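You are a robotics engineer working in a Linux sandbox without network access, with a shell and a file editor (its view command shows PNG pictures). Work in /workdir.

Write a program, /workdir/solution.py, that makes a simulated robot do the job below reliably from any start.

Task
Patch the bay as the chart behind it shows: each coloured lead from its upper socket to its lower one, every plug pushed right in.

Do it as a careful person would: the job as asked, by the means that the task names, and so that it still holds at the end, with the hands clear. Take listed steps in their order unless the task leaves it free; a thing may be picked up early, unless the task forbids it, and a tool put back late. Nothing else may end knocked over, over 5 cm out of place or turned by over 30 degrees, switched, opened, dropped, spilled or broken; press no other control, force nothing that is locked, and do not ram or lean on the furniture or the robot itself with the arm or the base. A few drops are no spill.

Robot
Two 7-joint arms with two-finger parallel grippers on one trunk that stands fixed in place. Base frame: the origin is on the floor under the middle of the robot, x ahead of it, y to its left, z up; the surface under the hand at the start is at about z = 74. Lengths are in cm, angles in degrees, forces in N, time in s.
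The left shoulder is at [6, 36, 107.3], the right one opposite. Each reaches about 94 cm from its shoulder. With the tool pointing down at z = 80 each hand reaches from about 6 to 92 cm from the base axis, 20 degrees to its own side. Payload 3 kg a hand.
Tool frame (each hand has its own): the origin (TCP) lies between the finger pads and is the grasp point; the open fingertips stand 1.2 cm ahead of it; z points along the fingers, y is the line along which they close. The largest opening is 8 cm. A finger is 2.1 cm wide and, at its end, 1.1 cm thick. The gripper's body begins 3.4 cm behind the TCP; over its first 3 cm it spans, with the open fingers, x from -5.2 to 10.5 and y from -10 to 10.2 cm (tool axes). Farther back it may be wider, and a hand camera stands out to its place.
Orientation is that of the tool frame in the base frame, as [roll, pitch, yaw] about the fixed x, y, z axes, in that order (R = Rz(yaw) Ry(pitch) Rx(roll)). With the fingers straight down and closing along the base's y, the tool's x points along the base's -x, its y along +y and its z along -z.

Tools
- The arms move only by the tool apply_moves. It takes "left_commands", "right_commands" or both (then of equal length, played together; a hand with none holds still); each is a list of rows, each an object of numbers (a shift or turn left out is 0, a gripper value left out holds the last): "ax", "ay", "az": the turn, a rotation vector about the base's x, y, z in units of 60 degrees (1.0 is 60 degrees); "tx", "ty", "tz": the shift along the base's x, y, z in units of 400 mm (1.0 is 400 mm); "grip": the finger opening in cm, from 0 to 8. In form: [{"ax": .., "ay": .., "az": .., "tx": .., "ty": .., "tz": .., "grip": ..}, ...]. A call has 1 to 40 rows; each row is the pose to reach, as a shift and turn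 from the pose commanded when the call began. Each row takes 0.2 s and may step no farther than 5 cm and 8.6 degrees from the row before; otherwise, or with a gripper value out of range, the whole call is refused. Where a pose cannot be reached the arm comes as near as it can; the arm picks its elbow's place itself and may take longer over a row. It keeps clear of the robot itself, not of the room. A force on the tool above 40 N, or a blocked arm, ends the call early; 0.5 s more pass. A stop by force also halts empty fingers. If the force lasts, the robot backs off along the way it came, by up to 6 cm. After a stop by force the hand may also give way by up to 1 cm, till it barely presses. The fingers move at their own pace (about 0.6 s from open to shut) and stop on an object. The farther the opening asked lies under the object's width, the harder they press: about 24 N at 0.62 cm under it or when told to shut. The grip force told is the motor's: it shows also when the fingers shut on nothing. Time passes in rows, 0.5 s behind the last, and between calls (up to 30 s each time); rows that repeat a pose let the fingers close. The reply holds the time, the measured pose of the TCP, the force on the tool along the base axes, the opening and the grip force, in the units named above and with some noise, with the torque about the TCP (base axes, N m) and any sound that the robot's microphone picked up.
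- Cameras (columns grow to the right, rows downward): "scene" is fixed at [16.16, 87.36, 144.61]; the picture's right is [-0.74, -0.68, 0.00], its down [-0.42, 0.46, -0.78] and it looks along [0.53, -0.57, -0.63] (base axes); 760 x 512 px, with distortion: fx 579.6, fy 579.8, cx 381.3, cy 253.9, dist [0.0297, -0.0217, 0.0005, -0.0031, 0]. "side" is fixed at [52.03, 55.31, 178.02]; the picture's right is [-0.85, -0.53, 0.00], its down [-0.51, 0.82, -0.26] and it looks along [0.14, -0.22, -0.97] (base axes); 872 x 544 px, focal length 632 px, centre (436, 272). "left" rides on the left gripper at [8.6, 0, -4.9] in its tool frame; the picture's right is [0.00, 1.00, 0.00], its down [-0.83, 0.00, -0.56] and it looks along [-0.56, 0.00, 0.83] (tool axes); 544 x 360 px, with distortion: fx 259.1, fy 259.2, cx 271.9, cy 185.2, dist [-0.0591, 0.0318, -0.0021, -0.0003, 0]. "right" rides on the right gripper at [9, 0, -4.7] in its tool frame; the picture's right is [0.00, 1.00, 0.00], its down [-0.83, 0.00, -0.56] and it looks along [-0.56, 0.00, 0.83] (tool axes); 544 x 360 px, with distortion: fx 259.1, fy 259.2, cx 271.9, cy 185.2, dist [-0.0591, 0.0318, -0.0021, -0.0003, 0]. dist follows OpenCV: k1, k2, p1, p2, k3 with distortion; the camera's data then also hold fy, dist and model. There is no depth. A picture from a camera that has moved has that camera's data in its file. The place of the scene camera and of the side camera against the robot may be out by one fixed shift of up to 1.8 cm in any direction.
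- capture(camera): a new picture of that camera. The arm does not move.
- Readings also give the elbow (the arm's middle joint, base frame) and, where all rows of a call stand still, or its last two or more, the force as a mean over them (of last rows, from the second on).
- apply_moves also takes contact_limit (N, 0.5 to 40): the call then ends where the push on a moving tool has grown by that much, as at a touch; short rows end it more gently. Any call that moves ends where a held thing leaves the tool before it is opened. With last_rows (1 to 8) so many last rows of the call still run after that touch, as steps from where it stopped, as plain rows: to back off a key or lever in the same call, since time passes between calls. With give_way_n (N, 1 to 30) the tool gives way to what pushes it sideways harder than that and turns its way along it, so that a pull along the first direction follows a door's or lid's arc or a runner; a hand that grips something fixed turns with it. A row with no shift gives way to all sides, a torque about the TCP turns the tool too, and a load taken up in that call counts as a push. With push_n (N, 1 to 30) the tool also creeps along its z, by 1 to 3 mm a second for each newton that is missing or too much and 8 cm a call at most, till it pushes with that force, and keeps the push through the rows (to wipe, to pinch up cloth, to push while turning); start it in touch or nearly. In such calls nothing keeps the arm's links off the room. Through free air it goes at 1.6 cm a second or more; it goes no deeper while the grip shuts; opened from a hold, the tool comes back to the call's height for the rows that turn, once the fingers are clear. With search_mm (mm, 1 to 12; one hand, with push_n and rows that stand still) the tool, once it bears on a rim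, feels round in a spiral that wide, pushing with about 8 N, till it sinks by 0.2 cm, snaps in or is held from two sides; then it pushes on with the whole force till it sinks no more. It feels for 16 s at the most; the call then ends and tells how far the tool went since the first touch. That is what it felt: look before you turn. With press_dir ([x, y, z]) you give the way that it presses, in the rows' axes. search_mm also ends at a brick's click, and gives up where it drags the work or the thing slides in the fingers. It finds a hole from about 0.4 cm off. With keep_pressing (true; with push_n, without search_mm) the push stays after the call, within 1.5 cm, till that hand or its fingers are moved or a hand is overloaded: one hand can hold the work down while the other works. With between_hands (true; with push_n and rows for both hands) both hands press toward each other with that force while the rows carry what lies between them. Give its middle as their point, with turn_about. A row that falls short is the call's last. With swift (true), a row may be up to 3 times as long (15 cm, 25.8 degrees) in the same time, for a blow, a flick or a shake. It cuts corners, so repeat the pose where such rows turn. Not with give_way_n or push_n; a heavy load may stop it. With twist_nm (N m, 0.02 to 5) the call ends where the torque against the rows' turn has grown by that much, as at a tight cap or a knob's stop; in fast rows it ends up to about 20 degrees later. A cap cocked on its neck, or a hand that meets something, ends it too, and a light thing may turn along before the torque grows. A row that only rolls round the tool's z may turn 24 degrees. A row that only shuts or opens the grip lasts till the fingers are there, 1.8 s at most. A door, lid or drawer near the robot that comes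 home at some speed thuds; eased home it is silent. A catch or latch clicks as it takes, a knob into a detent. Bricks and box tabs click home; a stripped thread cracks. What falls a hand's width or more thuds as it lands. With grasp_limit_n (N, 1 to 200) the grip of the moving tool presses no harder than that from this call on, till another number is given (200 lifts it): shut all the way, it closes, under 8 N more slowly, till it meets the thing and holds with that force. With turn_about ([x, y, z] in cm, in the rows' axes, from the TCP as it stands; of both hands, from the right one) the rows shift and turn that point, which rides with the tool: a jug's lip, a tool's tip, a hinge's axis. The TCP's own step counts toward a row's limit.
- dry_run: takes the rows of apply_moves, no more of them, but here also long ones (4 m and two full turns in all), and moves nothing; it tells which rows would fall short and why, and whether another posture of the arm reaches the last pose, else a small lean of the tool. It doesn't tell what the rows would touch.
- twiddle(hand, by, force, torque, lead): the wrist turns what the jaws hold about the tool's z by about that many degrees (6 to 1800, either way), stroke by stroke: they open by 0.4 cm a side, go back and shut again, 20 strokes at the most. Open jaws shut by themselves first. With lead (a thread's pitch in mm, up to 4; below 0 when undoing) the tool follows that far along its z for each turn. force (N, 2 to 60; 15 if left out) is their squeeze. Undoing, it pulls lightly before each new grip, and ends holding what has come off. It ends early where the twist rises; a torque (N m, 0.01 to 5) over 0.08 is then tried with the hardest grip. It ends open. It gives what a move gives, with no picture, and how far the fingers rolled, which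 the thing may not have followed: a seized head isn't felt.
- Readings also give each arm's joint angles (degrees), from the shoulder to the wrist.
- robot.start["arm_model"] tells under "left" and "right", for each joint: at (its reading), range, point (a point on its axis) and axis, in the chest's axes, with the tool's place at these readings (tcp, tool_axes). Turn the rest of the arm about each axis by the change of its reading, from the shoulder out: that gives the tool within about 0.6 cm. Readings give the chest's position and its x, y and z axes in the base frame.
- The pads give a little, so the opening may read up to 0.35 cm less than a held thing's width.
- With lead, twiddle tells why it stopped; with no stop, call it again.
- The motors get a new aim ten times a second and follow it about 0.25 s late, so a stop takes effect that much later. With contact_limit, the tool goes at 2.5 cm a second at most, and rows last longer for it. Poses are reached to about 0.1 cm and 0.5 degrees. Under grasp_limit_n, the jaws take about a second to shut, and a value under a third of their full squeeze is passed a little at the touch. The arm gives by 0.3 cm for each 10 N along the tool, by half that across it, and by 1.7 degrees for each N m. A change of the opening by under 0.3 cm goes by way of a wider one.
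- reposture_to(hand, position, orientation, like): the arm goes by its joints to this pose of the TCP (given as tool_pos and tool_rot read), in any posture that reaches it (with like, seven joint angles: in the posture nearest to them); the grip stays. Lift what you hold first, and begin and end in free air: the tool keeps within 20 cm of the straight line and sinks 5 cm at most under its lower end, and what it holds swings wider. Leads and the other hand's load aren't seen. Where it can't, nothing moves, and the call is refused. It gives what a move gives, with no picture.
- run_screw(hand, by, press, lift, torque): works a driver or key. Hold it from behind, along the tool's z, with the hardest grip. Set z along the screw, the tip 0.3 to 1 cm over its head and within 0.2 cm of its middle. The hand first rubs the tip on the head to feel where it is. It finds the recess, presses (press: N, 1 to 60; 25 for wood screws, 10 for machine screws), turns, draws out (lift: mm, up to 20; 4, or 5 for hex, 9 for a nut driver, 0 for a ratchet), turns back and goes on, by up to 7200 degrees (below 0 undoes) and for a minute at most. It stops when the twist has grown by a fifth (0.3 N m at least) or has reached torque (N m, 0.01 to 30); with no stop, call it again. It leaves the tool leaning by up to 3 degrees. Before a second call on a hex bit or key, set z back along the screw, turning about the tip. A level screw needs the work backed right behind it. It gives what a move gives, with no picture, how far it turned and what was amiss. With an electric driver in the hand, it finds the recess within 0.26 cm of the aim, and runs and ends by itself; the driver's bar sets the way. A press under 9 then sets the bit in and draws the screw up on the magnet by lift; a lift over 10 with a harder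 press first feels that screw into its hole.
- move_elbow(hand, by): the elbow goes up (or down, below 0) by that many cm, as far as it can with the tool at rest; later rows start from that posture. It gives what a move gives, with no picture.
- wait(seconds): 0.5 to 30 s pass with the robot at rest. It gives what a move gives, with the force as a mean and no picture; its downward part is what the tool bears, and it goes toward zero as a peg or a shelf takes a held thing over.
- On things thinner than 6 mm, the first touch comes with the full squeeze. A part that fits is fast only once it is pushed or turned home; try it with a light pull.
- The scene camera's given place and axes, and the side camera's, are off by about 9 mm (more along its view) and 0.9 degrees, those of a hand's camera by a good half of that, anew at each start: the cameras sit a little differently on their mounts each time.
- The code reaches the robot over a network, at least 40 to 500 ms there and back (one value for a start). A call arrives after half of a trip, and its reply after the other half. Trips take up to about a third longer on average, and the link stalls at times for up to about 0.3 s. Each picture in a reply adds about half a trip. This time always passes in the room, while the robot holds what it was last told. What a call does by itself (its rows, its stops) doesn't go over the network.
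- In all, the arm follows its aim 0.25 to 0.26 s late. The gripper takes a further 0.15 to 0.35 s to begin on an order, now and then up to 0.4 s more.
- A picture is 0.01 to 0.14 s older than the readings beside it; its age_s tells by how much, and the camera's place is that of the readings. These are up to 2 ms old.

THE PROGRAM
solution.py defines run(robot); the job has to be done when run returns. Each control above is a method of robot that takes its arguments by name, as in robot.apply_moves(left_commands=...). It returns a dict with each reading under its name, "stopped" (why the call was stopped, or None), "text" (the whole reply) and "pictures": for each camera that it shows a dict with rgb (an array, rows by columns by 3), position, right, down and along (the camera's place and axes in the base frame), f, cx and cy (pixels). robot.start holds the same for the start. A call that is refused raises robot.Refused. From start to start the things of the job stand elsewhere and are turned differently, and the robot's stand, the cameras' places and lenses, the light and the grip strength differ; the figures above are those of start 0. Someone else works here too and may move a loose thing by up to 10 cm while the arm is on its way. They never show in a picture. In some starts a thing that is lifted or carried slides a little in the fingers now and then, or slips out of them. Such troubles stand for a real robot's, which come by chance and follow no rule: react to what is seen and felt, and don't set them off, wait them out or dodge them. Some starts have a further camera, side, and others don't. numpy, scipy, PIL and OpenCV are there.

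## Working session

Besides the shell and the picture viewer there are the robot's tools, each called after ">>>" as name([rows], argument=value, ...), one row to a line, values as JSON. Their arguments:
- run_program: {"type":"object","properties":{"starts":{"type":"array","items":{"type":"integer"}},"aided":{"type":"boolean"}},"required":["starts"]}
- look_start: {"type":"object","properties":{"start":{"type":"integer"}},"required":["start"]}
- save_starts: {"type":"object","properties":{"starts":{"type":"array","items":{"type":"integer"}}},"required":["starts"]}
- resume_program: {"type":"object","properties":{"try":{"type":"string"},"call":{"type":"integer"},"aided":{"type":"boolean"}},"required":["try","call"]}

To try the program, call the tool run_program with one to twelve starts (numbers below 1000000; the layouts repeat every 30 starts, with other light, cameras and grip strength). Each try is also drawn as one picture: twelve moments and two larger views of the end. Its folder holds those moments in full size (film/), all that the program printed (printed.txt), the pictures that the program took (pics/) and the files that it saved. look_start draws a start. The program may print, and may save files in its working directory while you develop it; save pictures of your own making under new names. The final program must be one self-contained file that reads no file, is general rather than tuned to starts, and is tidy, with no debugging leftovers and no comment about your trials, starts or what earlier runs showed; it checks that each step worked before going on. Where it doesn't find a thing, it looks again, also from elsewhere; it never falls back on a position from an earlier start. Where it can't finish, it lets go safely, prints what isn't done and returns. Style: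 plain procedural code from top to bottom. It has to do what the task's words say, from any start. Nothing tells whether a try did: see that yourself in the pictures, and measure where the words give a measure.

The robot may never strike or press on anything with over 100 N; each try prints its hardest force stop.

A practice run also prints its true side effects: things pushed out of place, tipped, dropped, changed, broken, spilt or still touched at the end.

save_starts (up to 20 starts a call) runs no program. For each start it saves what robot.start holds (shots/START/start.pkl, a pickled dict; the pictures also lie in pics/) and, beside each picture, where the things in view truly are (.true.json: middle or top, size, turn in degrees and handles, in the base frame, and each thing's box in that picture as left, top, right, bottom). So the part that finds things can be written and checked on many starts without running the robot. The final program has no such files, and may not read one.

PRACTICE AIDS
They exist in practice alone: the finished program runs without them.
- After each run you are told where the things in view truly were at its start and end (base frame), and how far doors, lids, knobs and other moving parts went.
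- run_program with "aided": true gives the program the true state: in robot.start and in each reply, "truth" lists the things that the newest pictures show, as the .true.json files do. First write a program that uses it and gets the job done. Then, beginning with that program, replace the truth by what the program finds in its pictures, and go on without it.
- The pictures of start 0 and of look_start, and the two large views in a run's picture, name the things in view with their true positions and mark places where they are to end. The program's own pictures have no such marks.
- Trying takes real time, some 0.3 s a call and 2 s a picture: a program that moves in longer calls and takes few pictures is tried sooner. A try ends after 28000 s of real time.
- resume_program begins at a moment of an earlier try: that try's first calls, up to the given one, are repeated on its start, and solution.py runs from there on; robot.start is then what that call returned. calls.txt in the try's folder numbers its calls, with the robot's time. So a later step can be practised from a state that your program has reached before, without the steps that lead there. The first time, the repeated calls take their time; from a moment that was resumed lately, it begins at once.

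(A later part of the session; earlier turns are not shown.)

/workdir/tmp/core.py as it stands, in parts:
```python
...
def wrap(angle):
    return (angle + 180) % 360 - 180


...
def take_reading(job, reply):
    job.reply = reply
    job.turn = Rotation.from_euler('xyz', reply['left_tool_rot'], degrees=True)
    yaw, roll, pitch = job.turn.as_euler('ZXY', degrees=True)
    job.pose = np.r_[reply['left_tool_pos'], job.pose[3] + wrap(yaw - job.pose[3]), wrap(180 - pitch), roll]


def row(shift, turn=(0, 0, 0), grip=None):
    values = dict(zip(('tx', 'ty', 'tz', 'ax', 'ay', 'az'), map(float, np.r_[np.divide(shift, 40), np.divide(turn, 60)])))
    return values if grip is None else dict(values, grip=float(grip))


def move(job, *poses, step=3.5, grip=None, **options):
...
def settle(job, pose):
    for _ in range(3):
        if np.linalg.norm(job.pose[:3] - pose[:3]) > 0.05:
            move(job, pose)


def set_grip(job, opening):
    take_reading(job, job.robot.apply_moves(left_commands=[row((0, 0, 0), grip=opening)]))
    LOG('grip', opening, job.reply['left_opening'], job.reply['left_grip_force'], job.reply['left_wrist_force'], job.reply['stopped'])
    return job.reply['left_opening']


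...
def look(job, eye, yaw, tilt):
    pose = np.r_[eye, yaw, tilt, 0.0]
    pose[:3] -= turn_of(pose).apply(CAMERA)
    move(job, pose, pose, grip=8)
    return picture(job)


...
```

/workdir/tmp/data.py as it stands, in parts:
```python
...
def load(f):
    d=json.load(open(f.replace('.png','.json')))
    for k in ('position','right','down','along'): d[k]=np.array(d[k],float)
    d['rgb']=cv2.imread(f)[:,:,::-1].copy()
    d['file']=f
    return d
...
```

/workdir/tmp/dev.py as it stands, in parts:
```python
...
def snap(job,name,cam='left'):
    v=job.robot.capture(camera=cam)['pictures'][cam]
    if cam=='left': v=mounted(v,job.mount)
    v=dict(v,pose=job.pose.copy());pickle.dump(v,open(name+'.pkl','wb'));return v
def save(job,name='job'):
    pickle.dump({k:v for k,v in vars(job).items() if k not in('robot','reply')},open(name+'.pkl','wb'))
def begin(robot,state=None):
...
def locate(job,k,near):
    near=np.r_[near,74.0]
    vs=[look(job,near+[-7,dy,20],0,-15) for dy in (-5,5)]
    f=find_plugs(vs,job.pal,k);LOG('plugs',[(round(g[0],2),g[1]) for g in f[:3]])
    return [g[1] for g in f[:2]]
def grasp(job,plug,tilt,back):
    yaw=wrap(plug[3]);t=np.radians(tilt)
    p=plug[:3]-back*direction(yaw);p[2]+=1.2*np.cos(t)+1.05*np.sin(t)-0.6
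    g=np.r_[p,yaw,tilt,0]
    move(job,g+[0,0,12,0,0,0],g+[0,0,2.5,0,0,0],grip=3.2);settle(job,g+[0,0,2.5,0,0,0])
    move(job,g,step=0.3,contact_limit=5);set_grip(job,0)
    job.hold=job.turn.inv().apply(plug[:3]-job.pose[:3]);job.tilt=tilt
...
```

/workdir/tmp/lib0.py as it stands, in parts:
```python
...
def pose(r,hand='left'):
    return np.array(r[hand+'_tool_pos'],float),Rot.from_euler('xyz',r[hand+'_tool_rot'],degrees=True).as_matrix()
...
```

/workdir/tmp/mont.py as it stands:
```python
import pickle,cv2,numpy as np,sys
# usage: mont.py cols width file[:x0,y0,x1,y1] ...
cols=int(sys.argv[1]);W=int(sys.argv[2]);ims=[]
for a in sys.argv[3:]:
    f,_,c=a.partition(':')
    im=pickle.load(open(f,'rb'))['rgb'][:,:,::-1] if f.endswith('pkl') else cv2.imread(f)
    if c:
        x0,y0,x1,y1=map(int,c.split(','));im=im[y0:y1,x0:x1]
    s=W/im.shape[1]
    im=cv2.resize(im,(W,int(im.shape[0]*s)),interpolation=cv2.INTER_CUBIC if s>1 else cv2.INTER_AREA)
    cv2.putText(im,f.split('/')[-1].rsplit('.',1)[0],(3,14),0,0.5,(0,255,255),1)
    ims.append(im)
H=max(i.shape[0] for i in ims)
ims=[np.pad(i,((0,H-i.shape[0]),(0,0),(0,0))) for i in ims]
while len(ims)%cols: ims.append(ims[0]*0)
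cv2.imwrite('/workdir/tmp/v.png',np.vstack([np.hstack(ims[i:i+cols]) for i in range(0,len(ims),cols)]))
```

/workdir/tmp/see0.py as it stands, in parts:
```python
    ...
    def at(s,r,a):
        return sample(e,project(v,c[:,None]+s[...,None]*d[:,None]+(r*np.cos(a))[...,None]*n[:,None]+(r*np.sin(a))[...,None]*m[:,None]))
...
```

```bash
cd /workdir; R=runs/011_start0; grep -v "^move" $R/log.txt; sed -n 12,40p $R/log.txt | cut -c1-150; python3 tmp/mont.py 4 400 $R/a_grasp.pkl $R/b_top.pkl $R/e_pre.pkl $R/f_pre.pkl $(for n in b_top_s c_s d0_s d1_s d2_s d3_s d4_s f_s; do echo $R/$n.pkl:200,120,560,400; done)
```

```text
cal [83.09 35.37 76.83  0.03  4.17  4.18 -0.18  0.03 -0.41 -0.3   0.07 -0.37] [16, 16, 14, 15, 14] 0.10515063126785695
plugs [(np.float64(0.88), array([75.56, 41.79, 74.7 , -0.33,  0.06])), (np.float64(0.85), array([75.53, 37.52, 74.7 ,  0.33,  0.04]))]
grip 0 1.22 24.3 [-0.1, 1.1, -0.6] None
move [74.43 37.52 78.14  0.33 26.    0.  ] -> [74.62 37.75 78.1   0.04 26.1   0.09] F [-0.9, -0.3, 0.3] 3.25 None
move [74.43 37.52 78.14  0.33 26.    0.  ] -> [74.47 37.51 78.04  0.5  26.    0.  ] F [-0.4, -0.2, -0.5] 3.25 None
move [74.43 37.52 78.14  0.33 26.    0.  ] -> [74.38 37.43 78.18  0.54 26.    0.09] F [-0.2, -0.6, 0.9] 3.25 None
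move [74.43 37.52 78.14  0.33 26.    0.  ] -> [74.49 37.53 78.19 -0.06 26.    0.09] F [0.7, -0.4, -0.3] 3.25 None
move [74.43 37.52 75.64  0.33 26.    0.  ] -> [74.39 37.41 75.58  0.5  26.    0.  ] F [-1.1, 0.5, -0.5] 3.25 None
grip 0 1.22 24.3 [-0.1, 1.1, -0.6] None
move [ 71.31  37.34 107.58   0.5   26.     0.  ] -> [ 71.37  37.57 107.61   0.43  25.8   -0.36] F [-0.5, 1.3, -0.3] 1.22 None
move [ 70.78  55.28 106.88   0.    26.     0.  ] -> [ 70.84  55.1  106.88   0.4   26.3    0.  ] F [-0.1, -1.5, 0.4] 1.22 None
move [ 72.35  49.72 100.56   0.    26.     0.  ] -> [ 72.4   49.82 100.37  -0.37  26.     0.27] F [0.3, 0.3, -0.6] 1.22 None
move [73.77 44.7  94.57  0.   26.    0.  ] -> [73.74 44.62 94.74  0.11 26.3  -0.18] F [0.1, -1.7, -0.2] 1.22 None
move [74.89 40.72 89.96  0.   26.    0.  ] -> [74.86 40.87 89.94 -0.26 25.8   0.09] F [0.1, -0.6, -0.1] 1.22 None
move [75.61 38.16 85.13  0.   26.    0.  ] -> [75.56 37.99 85.23  0.2  25.7  -0.  ] F [-0.3, -0.6, -0.1] 1.22 None
move [75.86 37.28 77.71  0.   26.    0.  ] -> [75.89 37.15 77.8   0.2  26.3   0.  ] F [-0.5, 0.0, -1.0] 1.22 None
move [77.16 37.28 77.71  0.   26.    0.  ] -> [77.04 37.37 77.56 -0.37 25.8  -0.36] F [0.3, 0.3, 0.4] 1.22 None
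move [77.16 37.28 77.71  0.   26.    0.  ] -> [77.25 37.33 77.74  0.17 25.8   0.36] F [0.1, -0.1, -0.3] 1.22 None
move [77.16 37.28 77.71  0.   26.    0.  ] -> [77.15 37.23 77.68  0.2  26.2   0.  ] F [0.1, -0.1, -0.7] 1.22 None
move [77.16 37.28 77.71  0.   26.    0.  ] -> [77.14 37.32 77.75 -0.3  26.2  -0.  ] F [-0.1, -0.6, 0.0] 1.22 None
move [78.84 37.32 77.75 -0.3  26.2  -0.  ] -> [78.76 37.45 77.66 -0.2  26.2  -0.  ] F [-0.4, 1.5, -1.3] 1.23 stopped in row 12 (left hand): the force 
move [77.14 37.32 77.75 -0.3  26.2  -0.  ] -> [77.14 37.1  77.83 -0.4  26.2   0.  ] F [0.4, 0.7, -0.4] 1.23 None
move [77.16 37.38 77.71  0.   26.    0.  ] -> [77.08 37.47 77.68  0.23 25.8  -0.36] F [-0.3, 0.4, -0.8] 1.23 None
move [77.16 37.38 77.71  0.   26.    0.  ] -> [77.19 37.35 77.7  -0.33 25.8   0.36] F [-0.2, 1.3, 0.0] 1.23 None
move [78.89 37.35 77.7  -0.33 25.8   0.36] -> [78.72 37.43 77.67  0.02 25.8   0.45] F [-0.6, 1.3, -0.9] 1.22 stopped in row 12 (left hand): the force 
move [77.19 37.35 77.7  -0.33 25.8   0.36] -> [77.19 37.34 77.7  -0.48 25.8   0.45] F [0.5, 0.2, 0.4] 1.22 None
move [77.16 37.48 77.71  0.   26.    0.  ] -> [77.12 37.56 77.7   0.11 26.4  -0.18] F [0.0, -0.8, 0.0] 1.22 None
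move [77.16 37.48 77.71  0.   26.    0.  ] -> [77.13 37.4  77.79  0.06 25.6  -0.09] F [0.6, 0.3, 0.0] 1.22 None
move [77.16 37.48 77.71  0.   26.    0.  ] -> [77.18 37.45 77.69 -0.47 26.    0.27] F [0.2, -0.6, 0.2] 1.22 None
move [78.88 37.45 77.69 -0.47 26.    0.27] -> [78.71 37.47 77.69 -0.24 26.   -0.09] F [-2.6, 0.9, -0.7] 1.22 None
move [77.18 37.45 77.69 -0.47 26.    0.27] -> [77.29 37.45 77.73 -0.27 26.    0.27] F [-0.2, 0.9, 0.6] 1.22 None
move [77.16 37.58 77.71  0.   26.    0.  ] -> [77.24 37.55 77.61 -0.27 26.    0.27] F [0.2, -0.9, -0.3] 1.22 None
```

View /workdir/tmp/v.png

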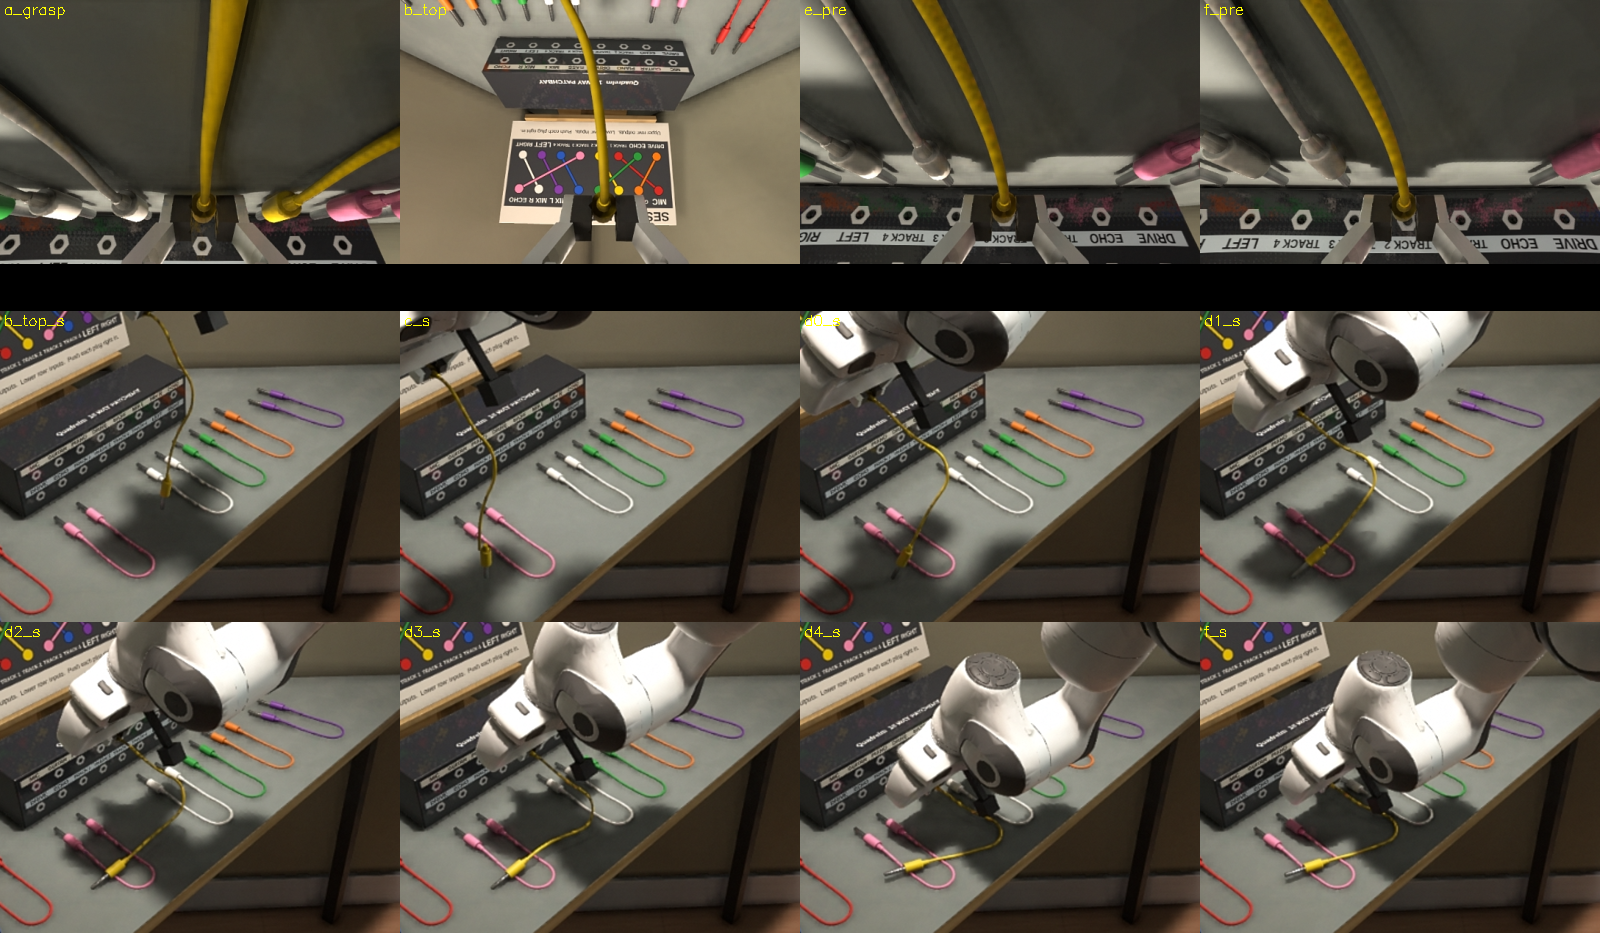

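```bash
cd /workdir/tmp; cat > mk.sh <<'E'
#!/bin/bash
# mk.sh exp.py [state.pkl]
cd /workdir/tmp
{ cat core.py see0.py dev.py; if [ -n "$2" ]; then python3 -c "print('STATE=',open('/workdir/$2','rb').read())"; else echo "STATE=None"; fi; cat $1; } > ../solution.py
E
chmod +x mk.sh; grep -n capture ../runs/011_start0/calls.txt | sed -n 17,19p
cat > e2.py <<'E'
def raw(job,shifts,**k):
    take_reading(job,job.robot.apply_moves(left_commands=[row(s) for s in shifts],**k))
def run(robot):
    job=begin(robot,STATE);job.hold[1]=0
    S=job.S[3];p0=job.pose.copy();c=np.zeros(3)
    for s,n in [((0,0,1),1),((0,0,-1),1)]*3+[((0,0,0),1)]*3+[((0,0.05,0),1)]*4+[((0,0,1),3),((0,0,-1),3)]*2+[((-1,0,0),1),((1,0,0),1)]*2:
        raw(job,[s]*n);c+=s
        print(s,n,job.pose-p0-np.r_[c,0,0,0])
    p=at(job,S+[-4.7,0,0.05]);move(job,p)
    move(job,job.pose+[0.5+1.5,0,0,0,0,0],step=0.2,contact_limit=8)
    print('stage1',job.pose,job.reply['left_wrist_force'],job.reply['stopped'])
    set_grip(job,2.0);snap(job,'a')
    p=np.r_[S+[-1.3-2.8-1.48-0.35,0,0.7],0,27,0];move(job,p,step=0.5);snap(job,'b')
    print('grip',set_grip(job,0.9),job.reply['left_grip_force']);snap(job,'c')
    for i in range(14):
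        raw(job,[(0.2,0,0)]*3)
        r=job.reply;print(job.pose[:3],r.get('left_mean force'),r['left_opening'],r['left_grip_force'],r['stopped'])
        if r['left_wrist_force'][0]<-22 or r['stopped']: break
    raw(job,[(-0.9,0,0)]);snap(job,'d')
    set_grip(job,2.0);move(job,job.pose+[0,0,3,0,0,0],job.pose+[-3,0,14,0,0,0]);save(job)
E
./mk.sh e2.py runs/011_start0/job.pkl
```

```text
41:41 54.3 s capture
42:42 54.5 s capture
107:107 133.7 s capture
```

>>> resume_program(try="runs/011_start0", call=42)

```text
start 0: the program ran to its end; ended at 104 s after 47 calls; force stops 0; side effects: none; picture: runs/012_start0/film.png
truly, at the start (base frame, cm): red patch lead middle [72.9, 61.9, 74.3]; red plug middle [82.2, 64.5, 74.7], turned -87.0 degrees; red plug middle [82.4, 60.2, 74.7], turned -87.0 degrees; orange patch lead middle [68.1, 13.4, 74.3]; orange plug middle [77.3, 16.2, 74.7], turned -86.0 degrees; orange plug middle [77.6, 11.9, 74.7], turned -86.0 degrees; yellow patch lead middle [67.0, 39.7, 74.3]; yellow plug middle [76.5, 41.8, 74.7], turned -90.0 degrees; yellow plug middle [76.5, 37.5, 74.7], turned -90.0 degrees; green patch lead middle [67.0, 22.4, 74.3]; green plug middle [76.5, 24.6, 74.7], turned -90.0 degrees; green plug middle [76.5, 20.3, 74.7], turned -90.0 degrees; blue patch lead middle [63.3, 71.4, 74.3]; blue plug middle [72.9, 71.2, 74.7], turned -104.0 degrees; blue plug middle [71.9, 67.1, 74.7], turned -104.0 degrees; purple patch lead middle [66.2, 0.5, 74.3]
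truly, at the end (base frame, cm): red patch lead middle [72.9, 61.9, 74.3]; red plug middle [82.2, 64.5, 74.7], turned -87.0 degrees; red plug middle [82.4, 60.2, 74.7], turned -87.0 degrees; orange patch lead middle [68.1, 13.4, 74.3]; orange plug middle [77.3, 16.2, 74.7], turned -86.0 degrees; orange plug middle [77.6, 11.9, 74.7], turned -86.0 degrees; yellow patch lead middle [69.4, 38.8, 74.9]; yellow plug middle [66.1, 50.6, 75.1], turned -16.0 degrees; yellow plug middle [82.8, 37.5, 76.8], turned -90.0 degrees; green patch lead middle [67.0, 22.4, 74.3]; green plug middle [76.5, 24.6, 74.7], turned -90.0 degrees; green plug middle [76.5, 20.3, 74.7], turned -90.0 degrees; blue patch lead middle [63.3, 71.4, 74.3]; blue plug middle [72.9, 71.2, 74.7], turned -104.0 degrees; blue plug middle [71.9, 67.1, 74.7], turned -104.0 degrees; purple patch lead middle [66.2, 0.5, 74.3]
(0, 0, 1) 1 [-0.03  0.06 -0.16  0.    0.    0.  ]
(0, 0, -1) 1 [ 0.05  0.09 -0.07  0.    0.    0.  ]
(0, 0, 1) 1 [ 0.04  0.11 -0.14  0.    0.    0.  ]
(0, 0, -1) 1 [-0.03  0.03 -0.14 -0.    0.1   0.  ]
(0, 0, 1) 1 [-0.04  0.09 -0.2   0.    0.    0.  ]
(0, 0, -1) 1 [ 0.    0.03 -0.26 -0.    0.1   0.  ]
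(0, 0, 0) 1 [-0.01  0.05 -0.27  0.    0.    0.  ]
(0, 0, 0) 1 [-0.01  0.06 -0.27  0.    0.    0.  ]
(0, 0, 0) 1 [-0.01  0.06 -0.27  0.    0.    0.  ]
(0, 0.05, 0) 1 [ 0.01  0.16 -0.25  0.    0.    0.  ]
(0, 0.05, 0) 1 [ 0.01  0.11 -0.15  0.    0.    0.  ]
(0, 0.05, 0) 1 [ 0.01  0.06 -0.15  0.    0.    0.  ]
(0, 0.05, 0) 1 [ 0.03  0.14 -0.05  0.    0.    0.  ]
(0, 0, 1) 3 [ 0.    0.14 -0.21  0.    0.    0.  ]
(0, 0, -1) 3 [-0.08  0.15 -0.17 -0.    0.1   0.  ]
(0, 0, 1) 3 [-0.07  0.15 -0.24  0.    0.    0.  ]
(0, 0, -1) 3 [-0.07  0.14 -0.24  0.    0.    0.  ]
(-1, 0, 0) 1 [ 0.04  0.11 -0.27  0.    0.    0.  ]
(1, 0, 0) 1 [-0.01  0.14 -0.23  0.    0.    0.  ]
(-1, 0, 0) 1 [-0.06  0.19 -0.23  0.    0.    0.  ]
(1, 0, 0) 1 [-0.08  0.19 -0.16  0.    0.    0.  ]
stage1 [79.15 37.4  77.73  0.26 26.3  -0.09] [-3.1, 2.7, -0.1] None
grip 0.88 0.1
[77.34 37.41 77.53] [-0.06, 0.13, 0.12] 0.88 0.0 None
[77.5  37.49 77.53] [-2.47, 0.21, -0.02] 0.88 0.1 None
[77.72 37.48 77.52] [-2.6, -0.26, 0.23] 0.88 0.0 None
[77.83 37.54 77.49] [-5.41, -0.02, -0.35] 0.88 0.2 None
[77.9  37.53 77.46] [-7.81, -0.05, 0.29] 0.88 0.1 None
[78.01 37.55 77.44] [-11.4, -0.19, 0.99] 0.88 0.0 None
[78.28 37.53 77.48] [-9.05, -0.16, 0.29] 0.89 0.1 None
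[78.53 37.53 77.44] [-9.39, -0.45, 0.09] 0.88 0.5 None
[78.7  37.51 77.5 ] [-8.86, 0.04, 0.13] 0.88 0.0 None
[78.93 37.53 77.53] [-8.86, -0.15, -0.21] 0.88 0.1 None
[79.05 37.53 77.46] [-9.61, -0.23, 0.1] 0.88 0.3 None
[79.07 37.53 77.46] [-17.51, -0.4, 2.45] 0.88 0.3 None
[79.08 37.53 77.45] [-21.75, -0.16, 2.97] 0.89 0.0 None
[79.09 37.54 77.44] [-28.48, -1.41, 4.92] 0.89 0.5 None
```

```bash
cd /workdir; R=runs/012_start0; Q=runs/011_start0; python3 tmp/mont.py 3 500 $Q/a_grasp.pkl:202,220,342,350 $Q/b_top.pkl:202,220,342,350 $Q/e_pre.pkl:202,220,342,350 $R/a.pkl:202,220,342,350 $R/c.pkl:202,220,342,350 $R/d.pkl:202,220,342,350
```

```text
(no output)
```

View /workdir/tmp/v.png

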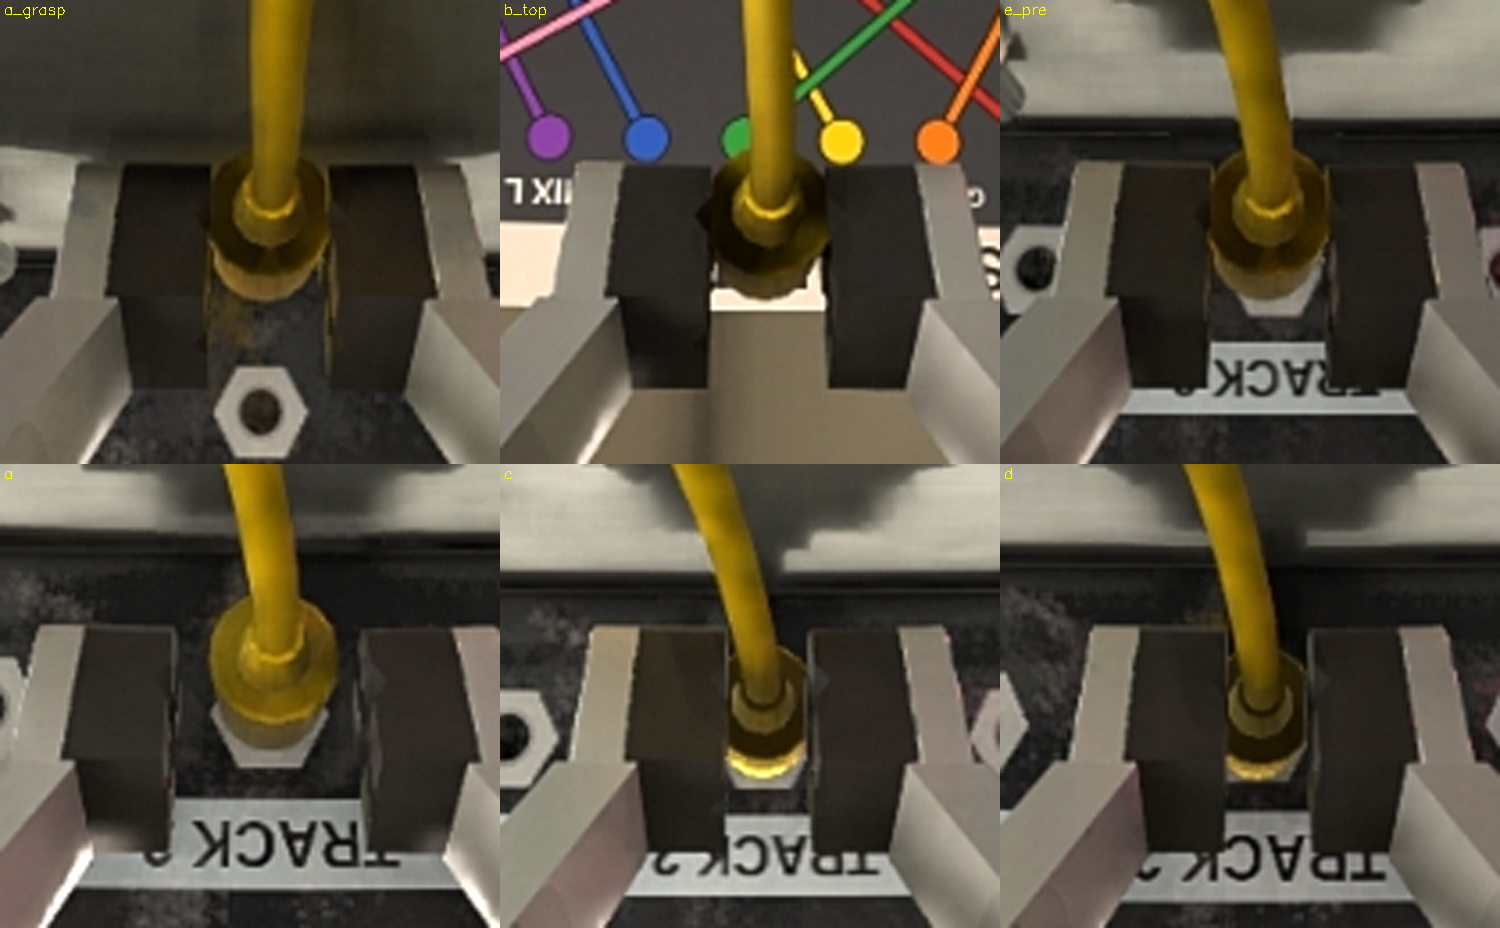

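```bash
cd /workdir/tmp; sed -i 's/^RADIUS, BARREL, PIN, RELIEF = .*/RADIUS, BARREL, PIN, RELIEF = 0.7, 2.6, 3.0, 1.0/' core.py
cat >> dev.py <<'E'
def tru(job,name='yellow plug'):
    r=job.robot.capture(camera='scene')
    return [(t['centre'],round(wrap(t.get('heading',t.get('turned',0))+90)) if 'heading' in t or 'turned' in t else t) for t in r['truth'] if t['name']==name]
def push_home(job,S):
    set_grip(job,2.2)
    p=np.r_[S+[-5.9,0,0.65],0,27,0];move(job,p,step=0.5);settle(job,p);set_grip(job,0.9)
    r=job.robot.apply_moves(left_commands=[row((0,0,0))]*14,push_n=27,press_dir=[1,0,0],keep_pressing=True);take_reading(job,r)
    print('home',job.pose[:3]-S,r['left_wrist_force'],r.get('left_mean force'),r['left_opening'],r['stopped'],r['text'][-200:].replace('\n',' '))
    move(job,job.pose-[1.3,0,0,0,0,0]);set_grip(job,2.2);move(job,job.pose+[0,0,4,0,0,0],job.pose+[-3,0,14,0,0,0])
def insert(job,S):
    p=at(job,S+[-4.3-0.6,0,0.03]);move(job,p,step=0.7);settle(job,p)
    move(job,job.pose+[0.6+2.0,0,0,0,0,0],step=0.2,contact_limit=7)
    d=job.pose[0]-p[0]-0.6;print('depth',round(d,2),job.reply['left_wrist_force'],bool(job.reply['stopped']))
    if d<1:
        r=job.robot.apply_moves(left_commands=[row((0,0,0))]*3,push_n=8,press_dir=[1,0,0],search_mm=7);take_reading(job,r)
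        print('search',job.pose[:3]-p[:3]-[0.6,0,0],r['left_wrist_force'],r['stopped'],r['text'][-250:].replace('\n',' '))
E
cat > e3.py <<'E'
def run(robot):
    job=begin(robot,STATE);job.hold[1]=0
    S=job.S[3];side=1;pre=S-[5.5,0,0]
    print(robot.capture(camera='scene')['truth'][7])
    for xs,dy,bulge in ((60,20,0.3),(60,17,0.3),(60,20,0.0),(60,23,0.3),(60,19,0.5)):
        top=np.array([xs+8,S[1]+side*(dy-2),106])
        move(job,job.pose+[-1,0,10,0,0,0],at(job,top+[0,0,2]),at(job,top),step=2);robot.wait(seconds=1);t0=tru(job)
        path=[]
        for a in np.linspace(0,np.pi/2,9)[1:]:
            path.append(at(job,np.r_[top[:2]+(pre[:2]-top[:2])*np.sin(a),pre[2]+(top[2]-pre[2])*np.cos(a)*(1-bulge*np.sin(2*a))]))
        move(job,*path,step=1.5)
        print(xs,dy,bulge,t0,tru(job))
    insert(job,S);push_home(job,S);print(tru(job))
    B=[p for p in locate(job,2,[64,S[1]+13]) if p[0]<75][0];print('B',B)
    grasp(job,B,12,0.6);snap(job,'a');print(job.reply['left_opening'])
    q=at(job,np.array([62,S[1]+13,75.2]),110)
    move(job,job.pose+[0,0,2,0,0,0],q+[0,0,2,0,0,0],q,step=1);set_grip(job,3);move(job,job.pose+[0,0,12,0,0,0]);robot.wait(seconds=3);print('parked',tru(job))
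    B=[p for p in locate(job,2,[64,S[1]+13]) if p[0]<75][0];print('B',B)
    grasp(job,B,12,0.6);job.hold[1]=0;U=job.S[8+2]
    move(job,job.pose+[0,0,3,0,0,0],at(job,U+[-8,0,4]),at(job,U+[-5.5,0,2]),step=2);insert(job,U);snap(job,'b');push_home(job,U);print(tru(job))
    move(job,np.array([55,30,110,0,0,0.]));snap(job,'c','scene');look(job,[66,40,95],0,-10);snap(job,'d');look(job,[70,24,86],60,20);snap(job,'e');save(job)
E
./mk.sh e3.py runs/011_start0/job.pkl
```

```text
(no output)
```

>>> resume_program(try="runs/011_start0", call=42, aided=true)

```text
start 0: the program ran to its end; ended at 223 s after 96 calls; force stops 0; side effects: none; picture: runs/013_start0/film.png
truly, at the start (base frame, cm): red patch lead middle [72.9, 61.9, 74.3]; red plug middle [82.2, 64.5, 74.7], turned -87.0 degrees; red plug middle [82.4, 60.2, 74.7], turned -87.0 degrees; orange patch lead middle [68.1, 13.4, 74.3]; orange plug middle [77.3, 16.2, 74.7], turned -86.0 degrees; orange plug middle [77.6, 11.9, 74.7], turned -86.0 degrees; yellow patch lead middle [67.0, 39.7, 74.3]; yellow plug middle [76.5, 41.8, 74.7], turned -90.0 degrees; yellow plug middle [76.5, 37.5, 74.7], turned -90.0 degrees; green patch lead middle [67.0, 22.4, 74.3]; green plug middle [76.5, 24.6, 74.7], turned -90.0 degrees; green plug middle [76.5, 20.3, 74.7], turned -90.0 degrees; blue patch lead middle [63.3, 71.4, 74.3]; blue plug middle [72.9, 71.2, 74.7], turned -104.0 degrees; blue plug middle [71.9, 67.1, 74.7], turned -104.0 degrees; purple patch lead middle [66.2, 0.5, 74.3]
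truly, at the end (base frame, cm): red patch lead middle [72.9, 61.9, 74.3]; red plug middle [82.2, 64.5, 74.7], turned -87.0 degrees; red plug middle [82.4, 60.2, 74.7], turned -87.0 degrees; orange patch lead middle [68.1, 13.4, 74.3]; orange plug middle [77.3, 16.2, 74.7], turned -86.0 degrees; orange plug middle [77.6, 11.9, 74.7], turned -86.0 degrees; yellow patch lead middle [73.8, 40.1, 77.0]; yellow plug middle [82.8, 41.6, 81.0], turned -90.0 degrees; yellow plug middle [82.8, 37.5, 76.8], turned -90.0 degrees; green patch lead middle [67.0, 22.4, 74.3]; green plug middle [76.5, 24.6, 74.7], turned -90.0 degrees; green plug middle [76.5, 20.3, 74.7], turned -90.0 degrees; blue patch lead middle [63.3, 71.4, 74.3]; blue plug middle [72.9, 71.2, 74.7], turned -104.0 degrees; blue plug middle [71.9, 67.1, 74.7], turned -104.0 degrees; purple patch lead middle [66.2, 0.5, 74.3]
ellow plug', 'centre': [61.7, 56.4, 79.7], 'size': [1.4, 1.4, 6.6], 'yaw': 68.0, 'tilt': 8, 'foot_top_z': [76.3, 83.0]}), ([68.8, 54.4, 106.0], {'name': 'yellow plug', 'centre': [68.8, 54.4, 106.0], 'size': [1.4, 1.4, 6.6], 'yaw': -90.0, 'tilt': 90, 'foot_top_z': [105.3, 106.8]})] [([64.3, 53.9, 74.7], {'name': 'yellow plug', 'centre': [64.3, 53.9, 74.7], 'size': [1.4, 1.4, 6.6], 'yaw': 3.0, 'tilt': 90, 'foot_top_z': [74.0, 75.5]}), ([78.4, 37.6, 76.8], {'name': 'yellow plug', 'centre': [78.4, 37.6, 76.8], 'size': [1.4, 1.4, 6.6], 'yaw': -90.0, 'tilt': 91, 'foot_top_z': [76.0, 77.6]})]
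depth 1.82 [-3.3, -0.3, -1.1] False
home [-4.02  0.06  0.51] [-28.3, -0.9, 5.1] [-18.76, -0.57, 3.44] 0.93 None 133.35] left joints allow a turn about the tool's z of: [250.0, -160.0] chest position: [-0.08, -0.02, 107.31] chest axes: [[1.0, 0.0, 0.0008], [0.0, 1.0, 0.0001], [-0.0008, -0.0001, 1.0]] heard: snap
[([64.3, 53.7, 74.7], {'name': 'yellow plug', 'centre': [64.3, 53.7, 74.7], 'size': [1.4, 1.4, 6.6], 'yaw': 7.0, 'tilt': 89, 'foot_top_z': [73.9, 75.5]}), ([82.8, 37.5, 76.8], {'name': 'yellow plug', 'centre': [82.8, 37.5, 76.8], 'size': [1.4, 1.4, 6.6], 'yaw': -90.0, 'tilt': 90, 'foot_top_z': [76.1, 77.5]})]
B [64.45 52.71 74.85 96.32  0.23]
1.27
parked [([61.6, 51.2, 75.1], {'name': 'yellow plug', 'centre': [61.6, 51.2, 75.1], 'size': [1.4, 1.4, 6.6], 'yaw': 22.0, 'tilt': 90, 'foot_top_z': [74.3, 75.8]})]
B [ 62.    50.2   75.17 111.09  -0.27]
depth 0.09 [-0.2, -0.5, 0.0] True
search [1.8  0.08 0.07] [-1.6, -0.3, -0.1] stopped in row 3 (left hand): it sank and bears again, or is held from two sides; the commanded pose is now the measured one touch: [1.7, 0.09, 0.1] chest position: [0.02, -0.01, 107.31] chest axes: [[1.0, 0.0, 0.0], [0.0, 1.0, 0.0], [0.0, 0.0, 1.0]] stopped in row 3 (left hand): it sank and bears again, or is held from two sides; the commanded pose is now the measured one
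home [-4.03 -0.02  0.59] [-27.3, 0.0, 4.4] [-18.78, -0.09, 2.69] 0.93 None  133.32] left joints allow a turn about the tool's z of: [250.0, -160.0] chest position: [-0.07, -0.02, 107.3] chest axes: [[1.0, 0.0, 0.0008], [0.0, 1.0, 0.0001], [-0.0008, -0.0001, 1.0]] heard: snap
[([82.8, 41.6, 81.0], {'name': 'yellow plug', 'centre': [82.8, 41.6, 81.0], 'size': [1.4, 1.4, 6.6], 'yaw': -90.0, 'tilt': 90, 'foot_top_z': [80.2, 81.8]}), ([82.8, 37.5, 76.8], {'name': 'yellow plug', 'centre': [82.8, 37.5, 76.8], 'size': [1.4, 1.4, 6.6], 'yaw': -90.0, 'tilt': 90, 'foot_top_z': [76.1, 77.5]})]
```

```bash
cd /workdir; R=runs/013_start0; python3 - <<'E'
import re
for l in open('/workdir/runs/013_start0/printed.txt').read().split('\n')[1:9]:
    print(re.sub(r", \{'name'.*?'yaw': ([-\d.]+), 'tilt': (\d+).*?\}",r' \1 \2',l)[:170])
E
python3 tmp/mont.py 3 544 $R/a.pkl:172,200,372,360 $R/b.pkl:172,200,372,360 $R/c.pkl:200,150,480,360 $R/d.pkl $R/e.pkl
```

```text
60 20 0.3 [([62.2, 57.4, 79.6] 67.0 9), ([68.8, 55.6, 105.9] -90.0 90)] [([65.8, 51.6, 75.1] -14.0 92), ([78.4, 37.4, 77.0] -90.0 90)]
60 17 0.3 [([61.8, 54.9, 79.5] 67.0 8), ([68.9, 52.5, 105.8] -90.0 91)] [([64.5, 49.9, 74.7] -5.0 90), ([78.5, 37.3, 76.8] -90.0 90)]
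60 20 0.0 [([61.7, 57.5, 79.4] 68.0 7), ([69.0, 55.7, 105.8] -90.0 91)] [([66.4, 46.9, 75.1] -23.0 90), ([78.4, 37.5, 76.7] -90.0 90)]
60 23 0.3 [([62.6, 56.9, 79.5] 72.0 6), ([69.0, 58.3, 106.1] -90.0 91)] [([65.1, 53.3, 74.7] 3.0 89), ([78.4, 37.4, 76.6] -90.0 90)]
60 19 0.5 [([61.7, 56.4, 79.7] 68.0 8), ([68.8, 54.4, 106.0] -90.0 90)] [([64.3, 53.9, 74.7] 3.0 90), ([78.4, 37.6, 76.8] -90.0 91)]
depth 1.82 [-3.3, -0.3, -1.1] False
home [-4.02  0.06  0.51] [-28.3, -0.9, 5.1] [-18.76, -0.57, 3.44] 0.93 None 133.35] left joints allow a turn about the tool's z of: [250.0, -160.0] chest position: [-0.08
[([64.3, 53.7, 74.7] 7.0 89), ([82.8, 37.5, 76.8] -90.0 90)]
```

View /workdir/tmp/v.png

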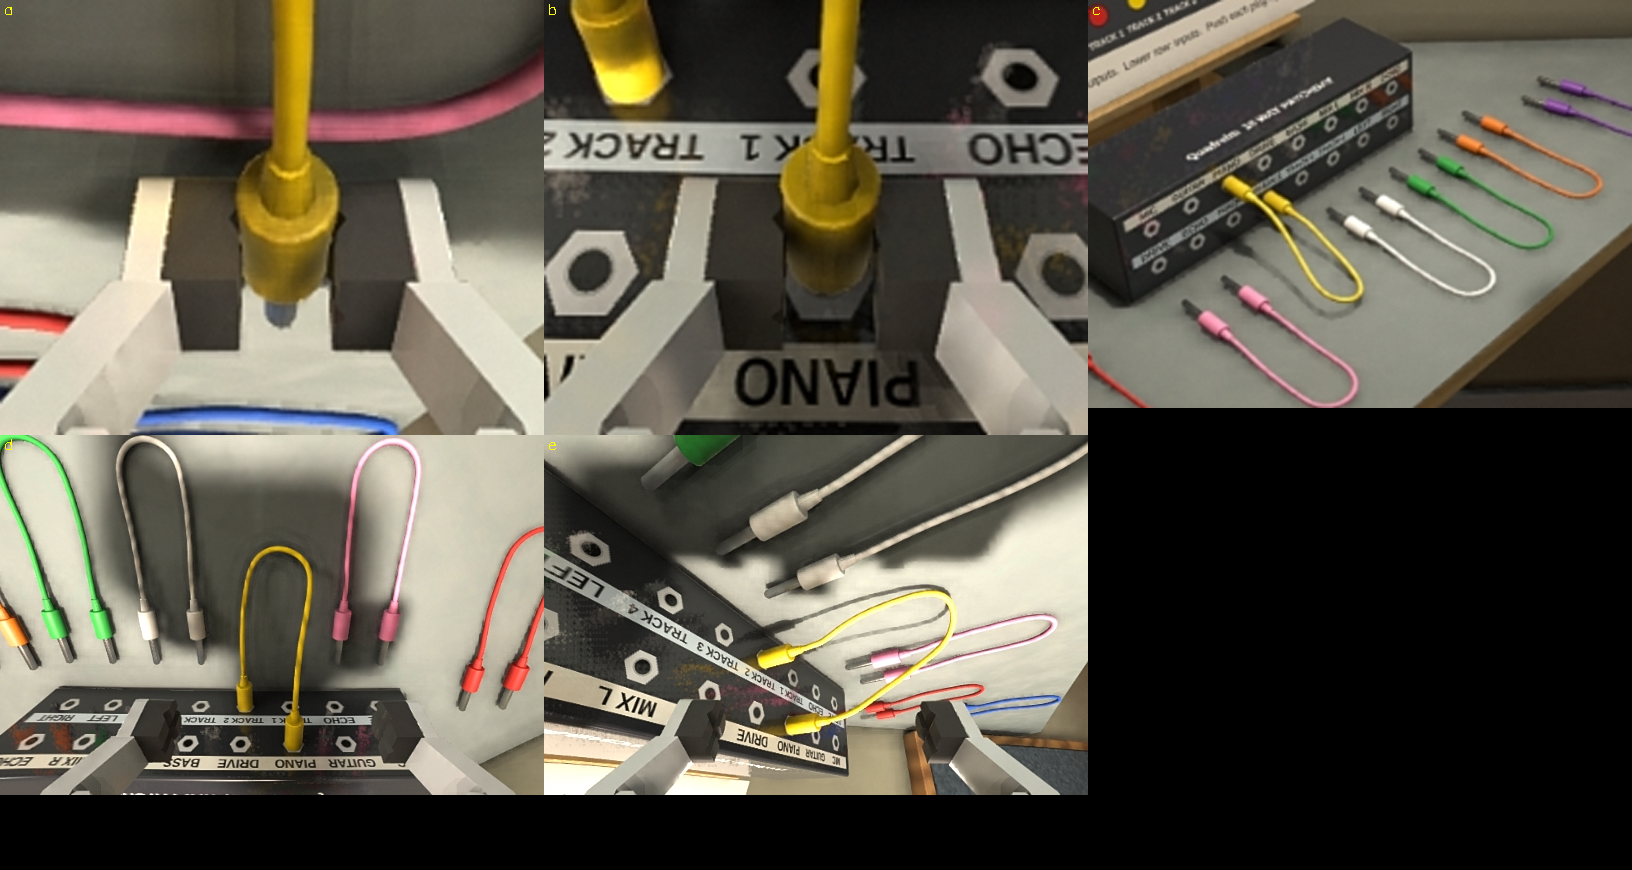

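```bash
cd /workdir; python3 - <<'E'
import pickle,numpy as np
s=pickle.load(open('shots/0/start.pkl','rb'))
print([k for k in s]);m=s['arm_model']['left'];print(str(m)[:420])
A=np.array([np.r_[d['left_tool_pos'],d['right_tool_pos'],d['left_opening']] for d in (pickle.load(open(f'shots/{i}/start.pkl','rb')) for i in range(30))])
print(A.min(0),A.max(0))
print({tuple(np.round(np.abs(pickle.load(open(f'shots/{i}/start.pkl','rb'))['left_tool_rot']))) for i in range(30)})
E
```

```text
['stopped', 'text', 'clock', 'left_tool_pos', 'left_tool_rot', 'left_wrist_force', 'left_moment', 'left_opening', 'left_grip_force', 'left_joint angles', 'left_elbow', 'right_tool_pos', 'right_tool_rot', 'right_wrist_force', 'right_moment', 'right_opening', 'right_grip_force', 'right_joint angles', 'right_elbow', 'chest position', 'chest axes', 'pictures', 'arm_model']
{'at': [-10.11, -27.6, -3.49, 142.57, -1.78, 64.99, -12.44], 'range': [[-164.0, 164.0], [-99.0, 99.0], [-164.0, 164.0], [6.0, 174.0], [-164.0, 164.0], [-33.0, 179.0], [-209.0, 119.0]], 'point': [[6.0, 36.0, 0.0], [6.0, 36.0, 0.0], [-8.41, 33.43, 28.0], [-1.32, 35.21, 31.82], [36.01, 43.71, 23.06], [36.01, 43.71, 23.06], [44.61, 45.6, 12.36]], 'axis': [[0.0, 0.0, -1.0], [-0.1755, 0.9845, 0.0], [0.4561, 0.0813, -0.8862
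[ 25.14  33.84 102.17  40.71  -7.49 102.57   7.96] [ 53.1   73.38 112.25  68.65   2.21 112.92   8.03]
{(np.float64(180.0), np.float64(0.0), np.float64(180.0))}
```

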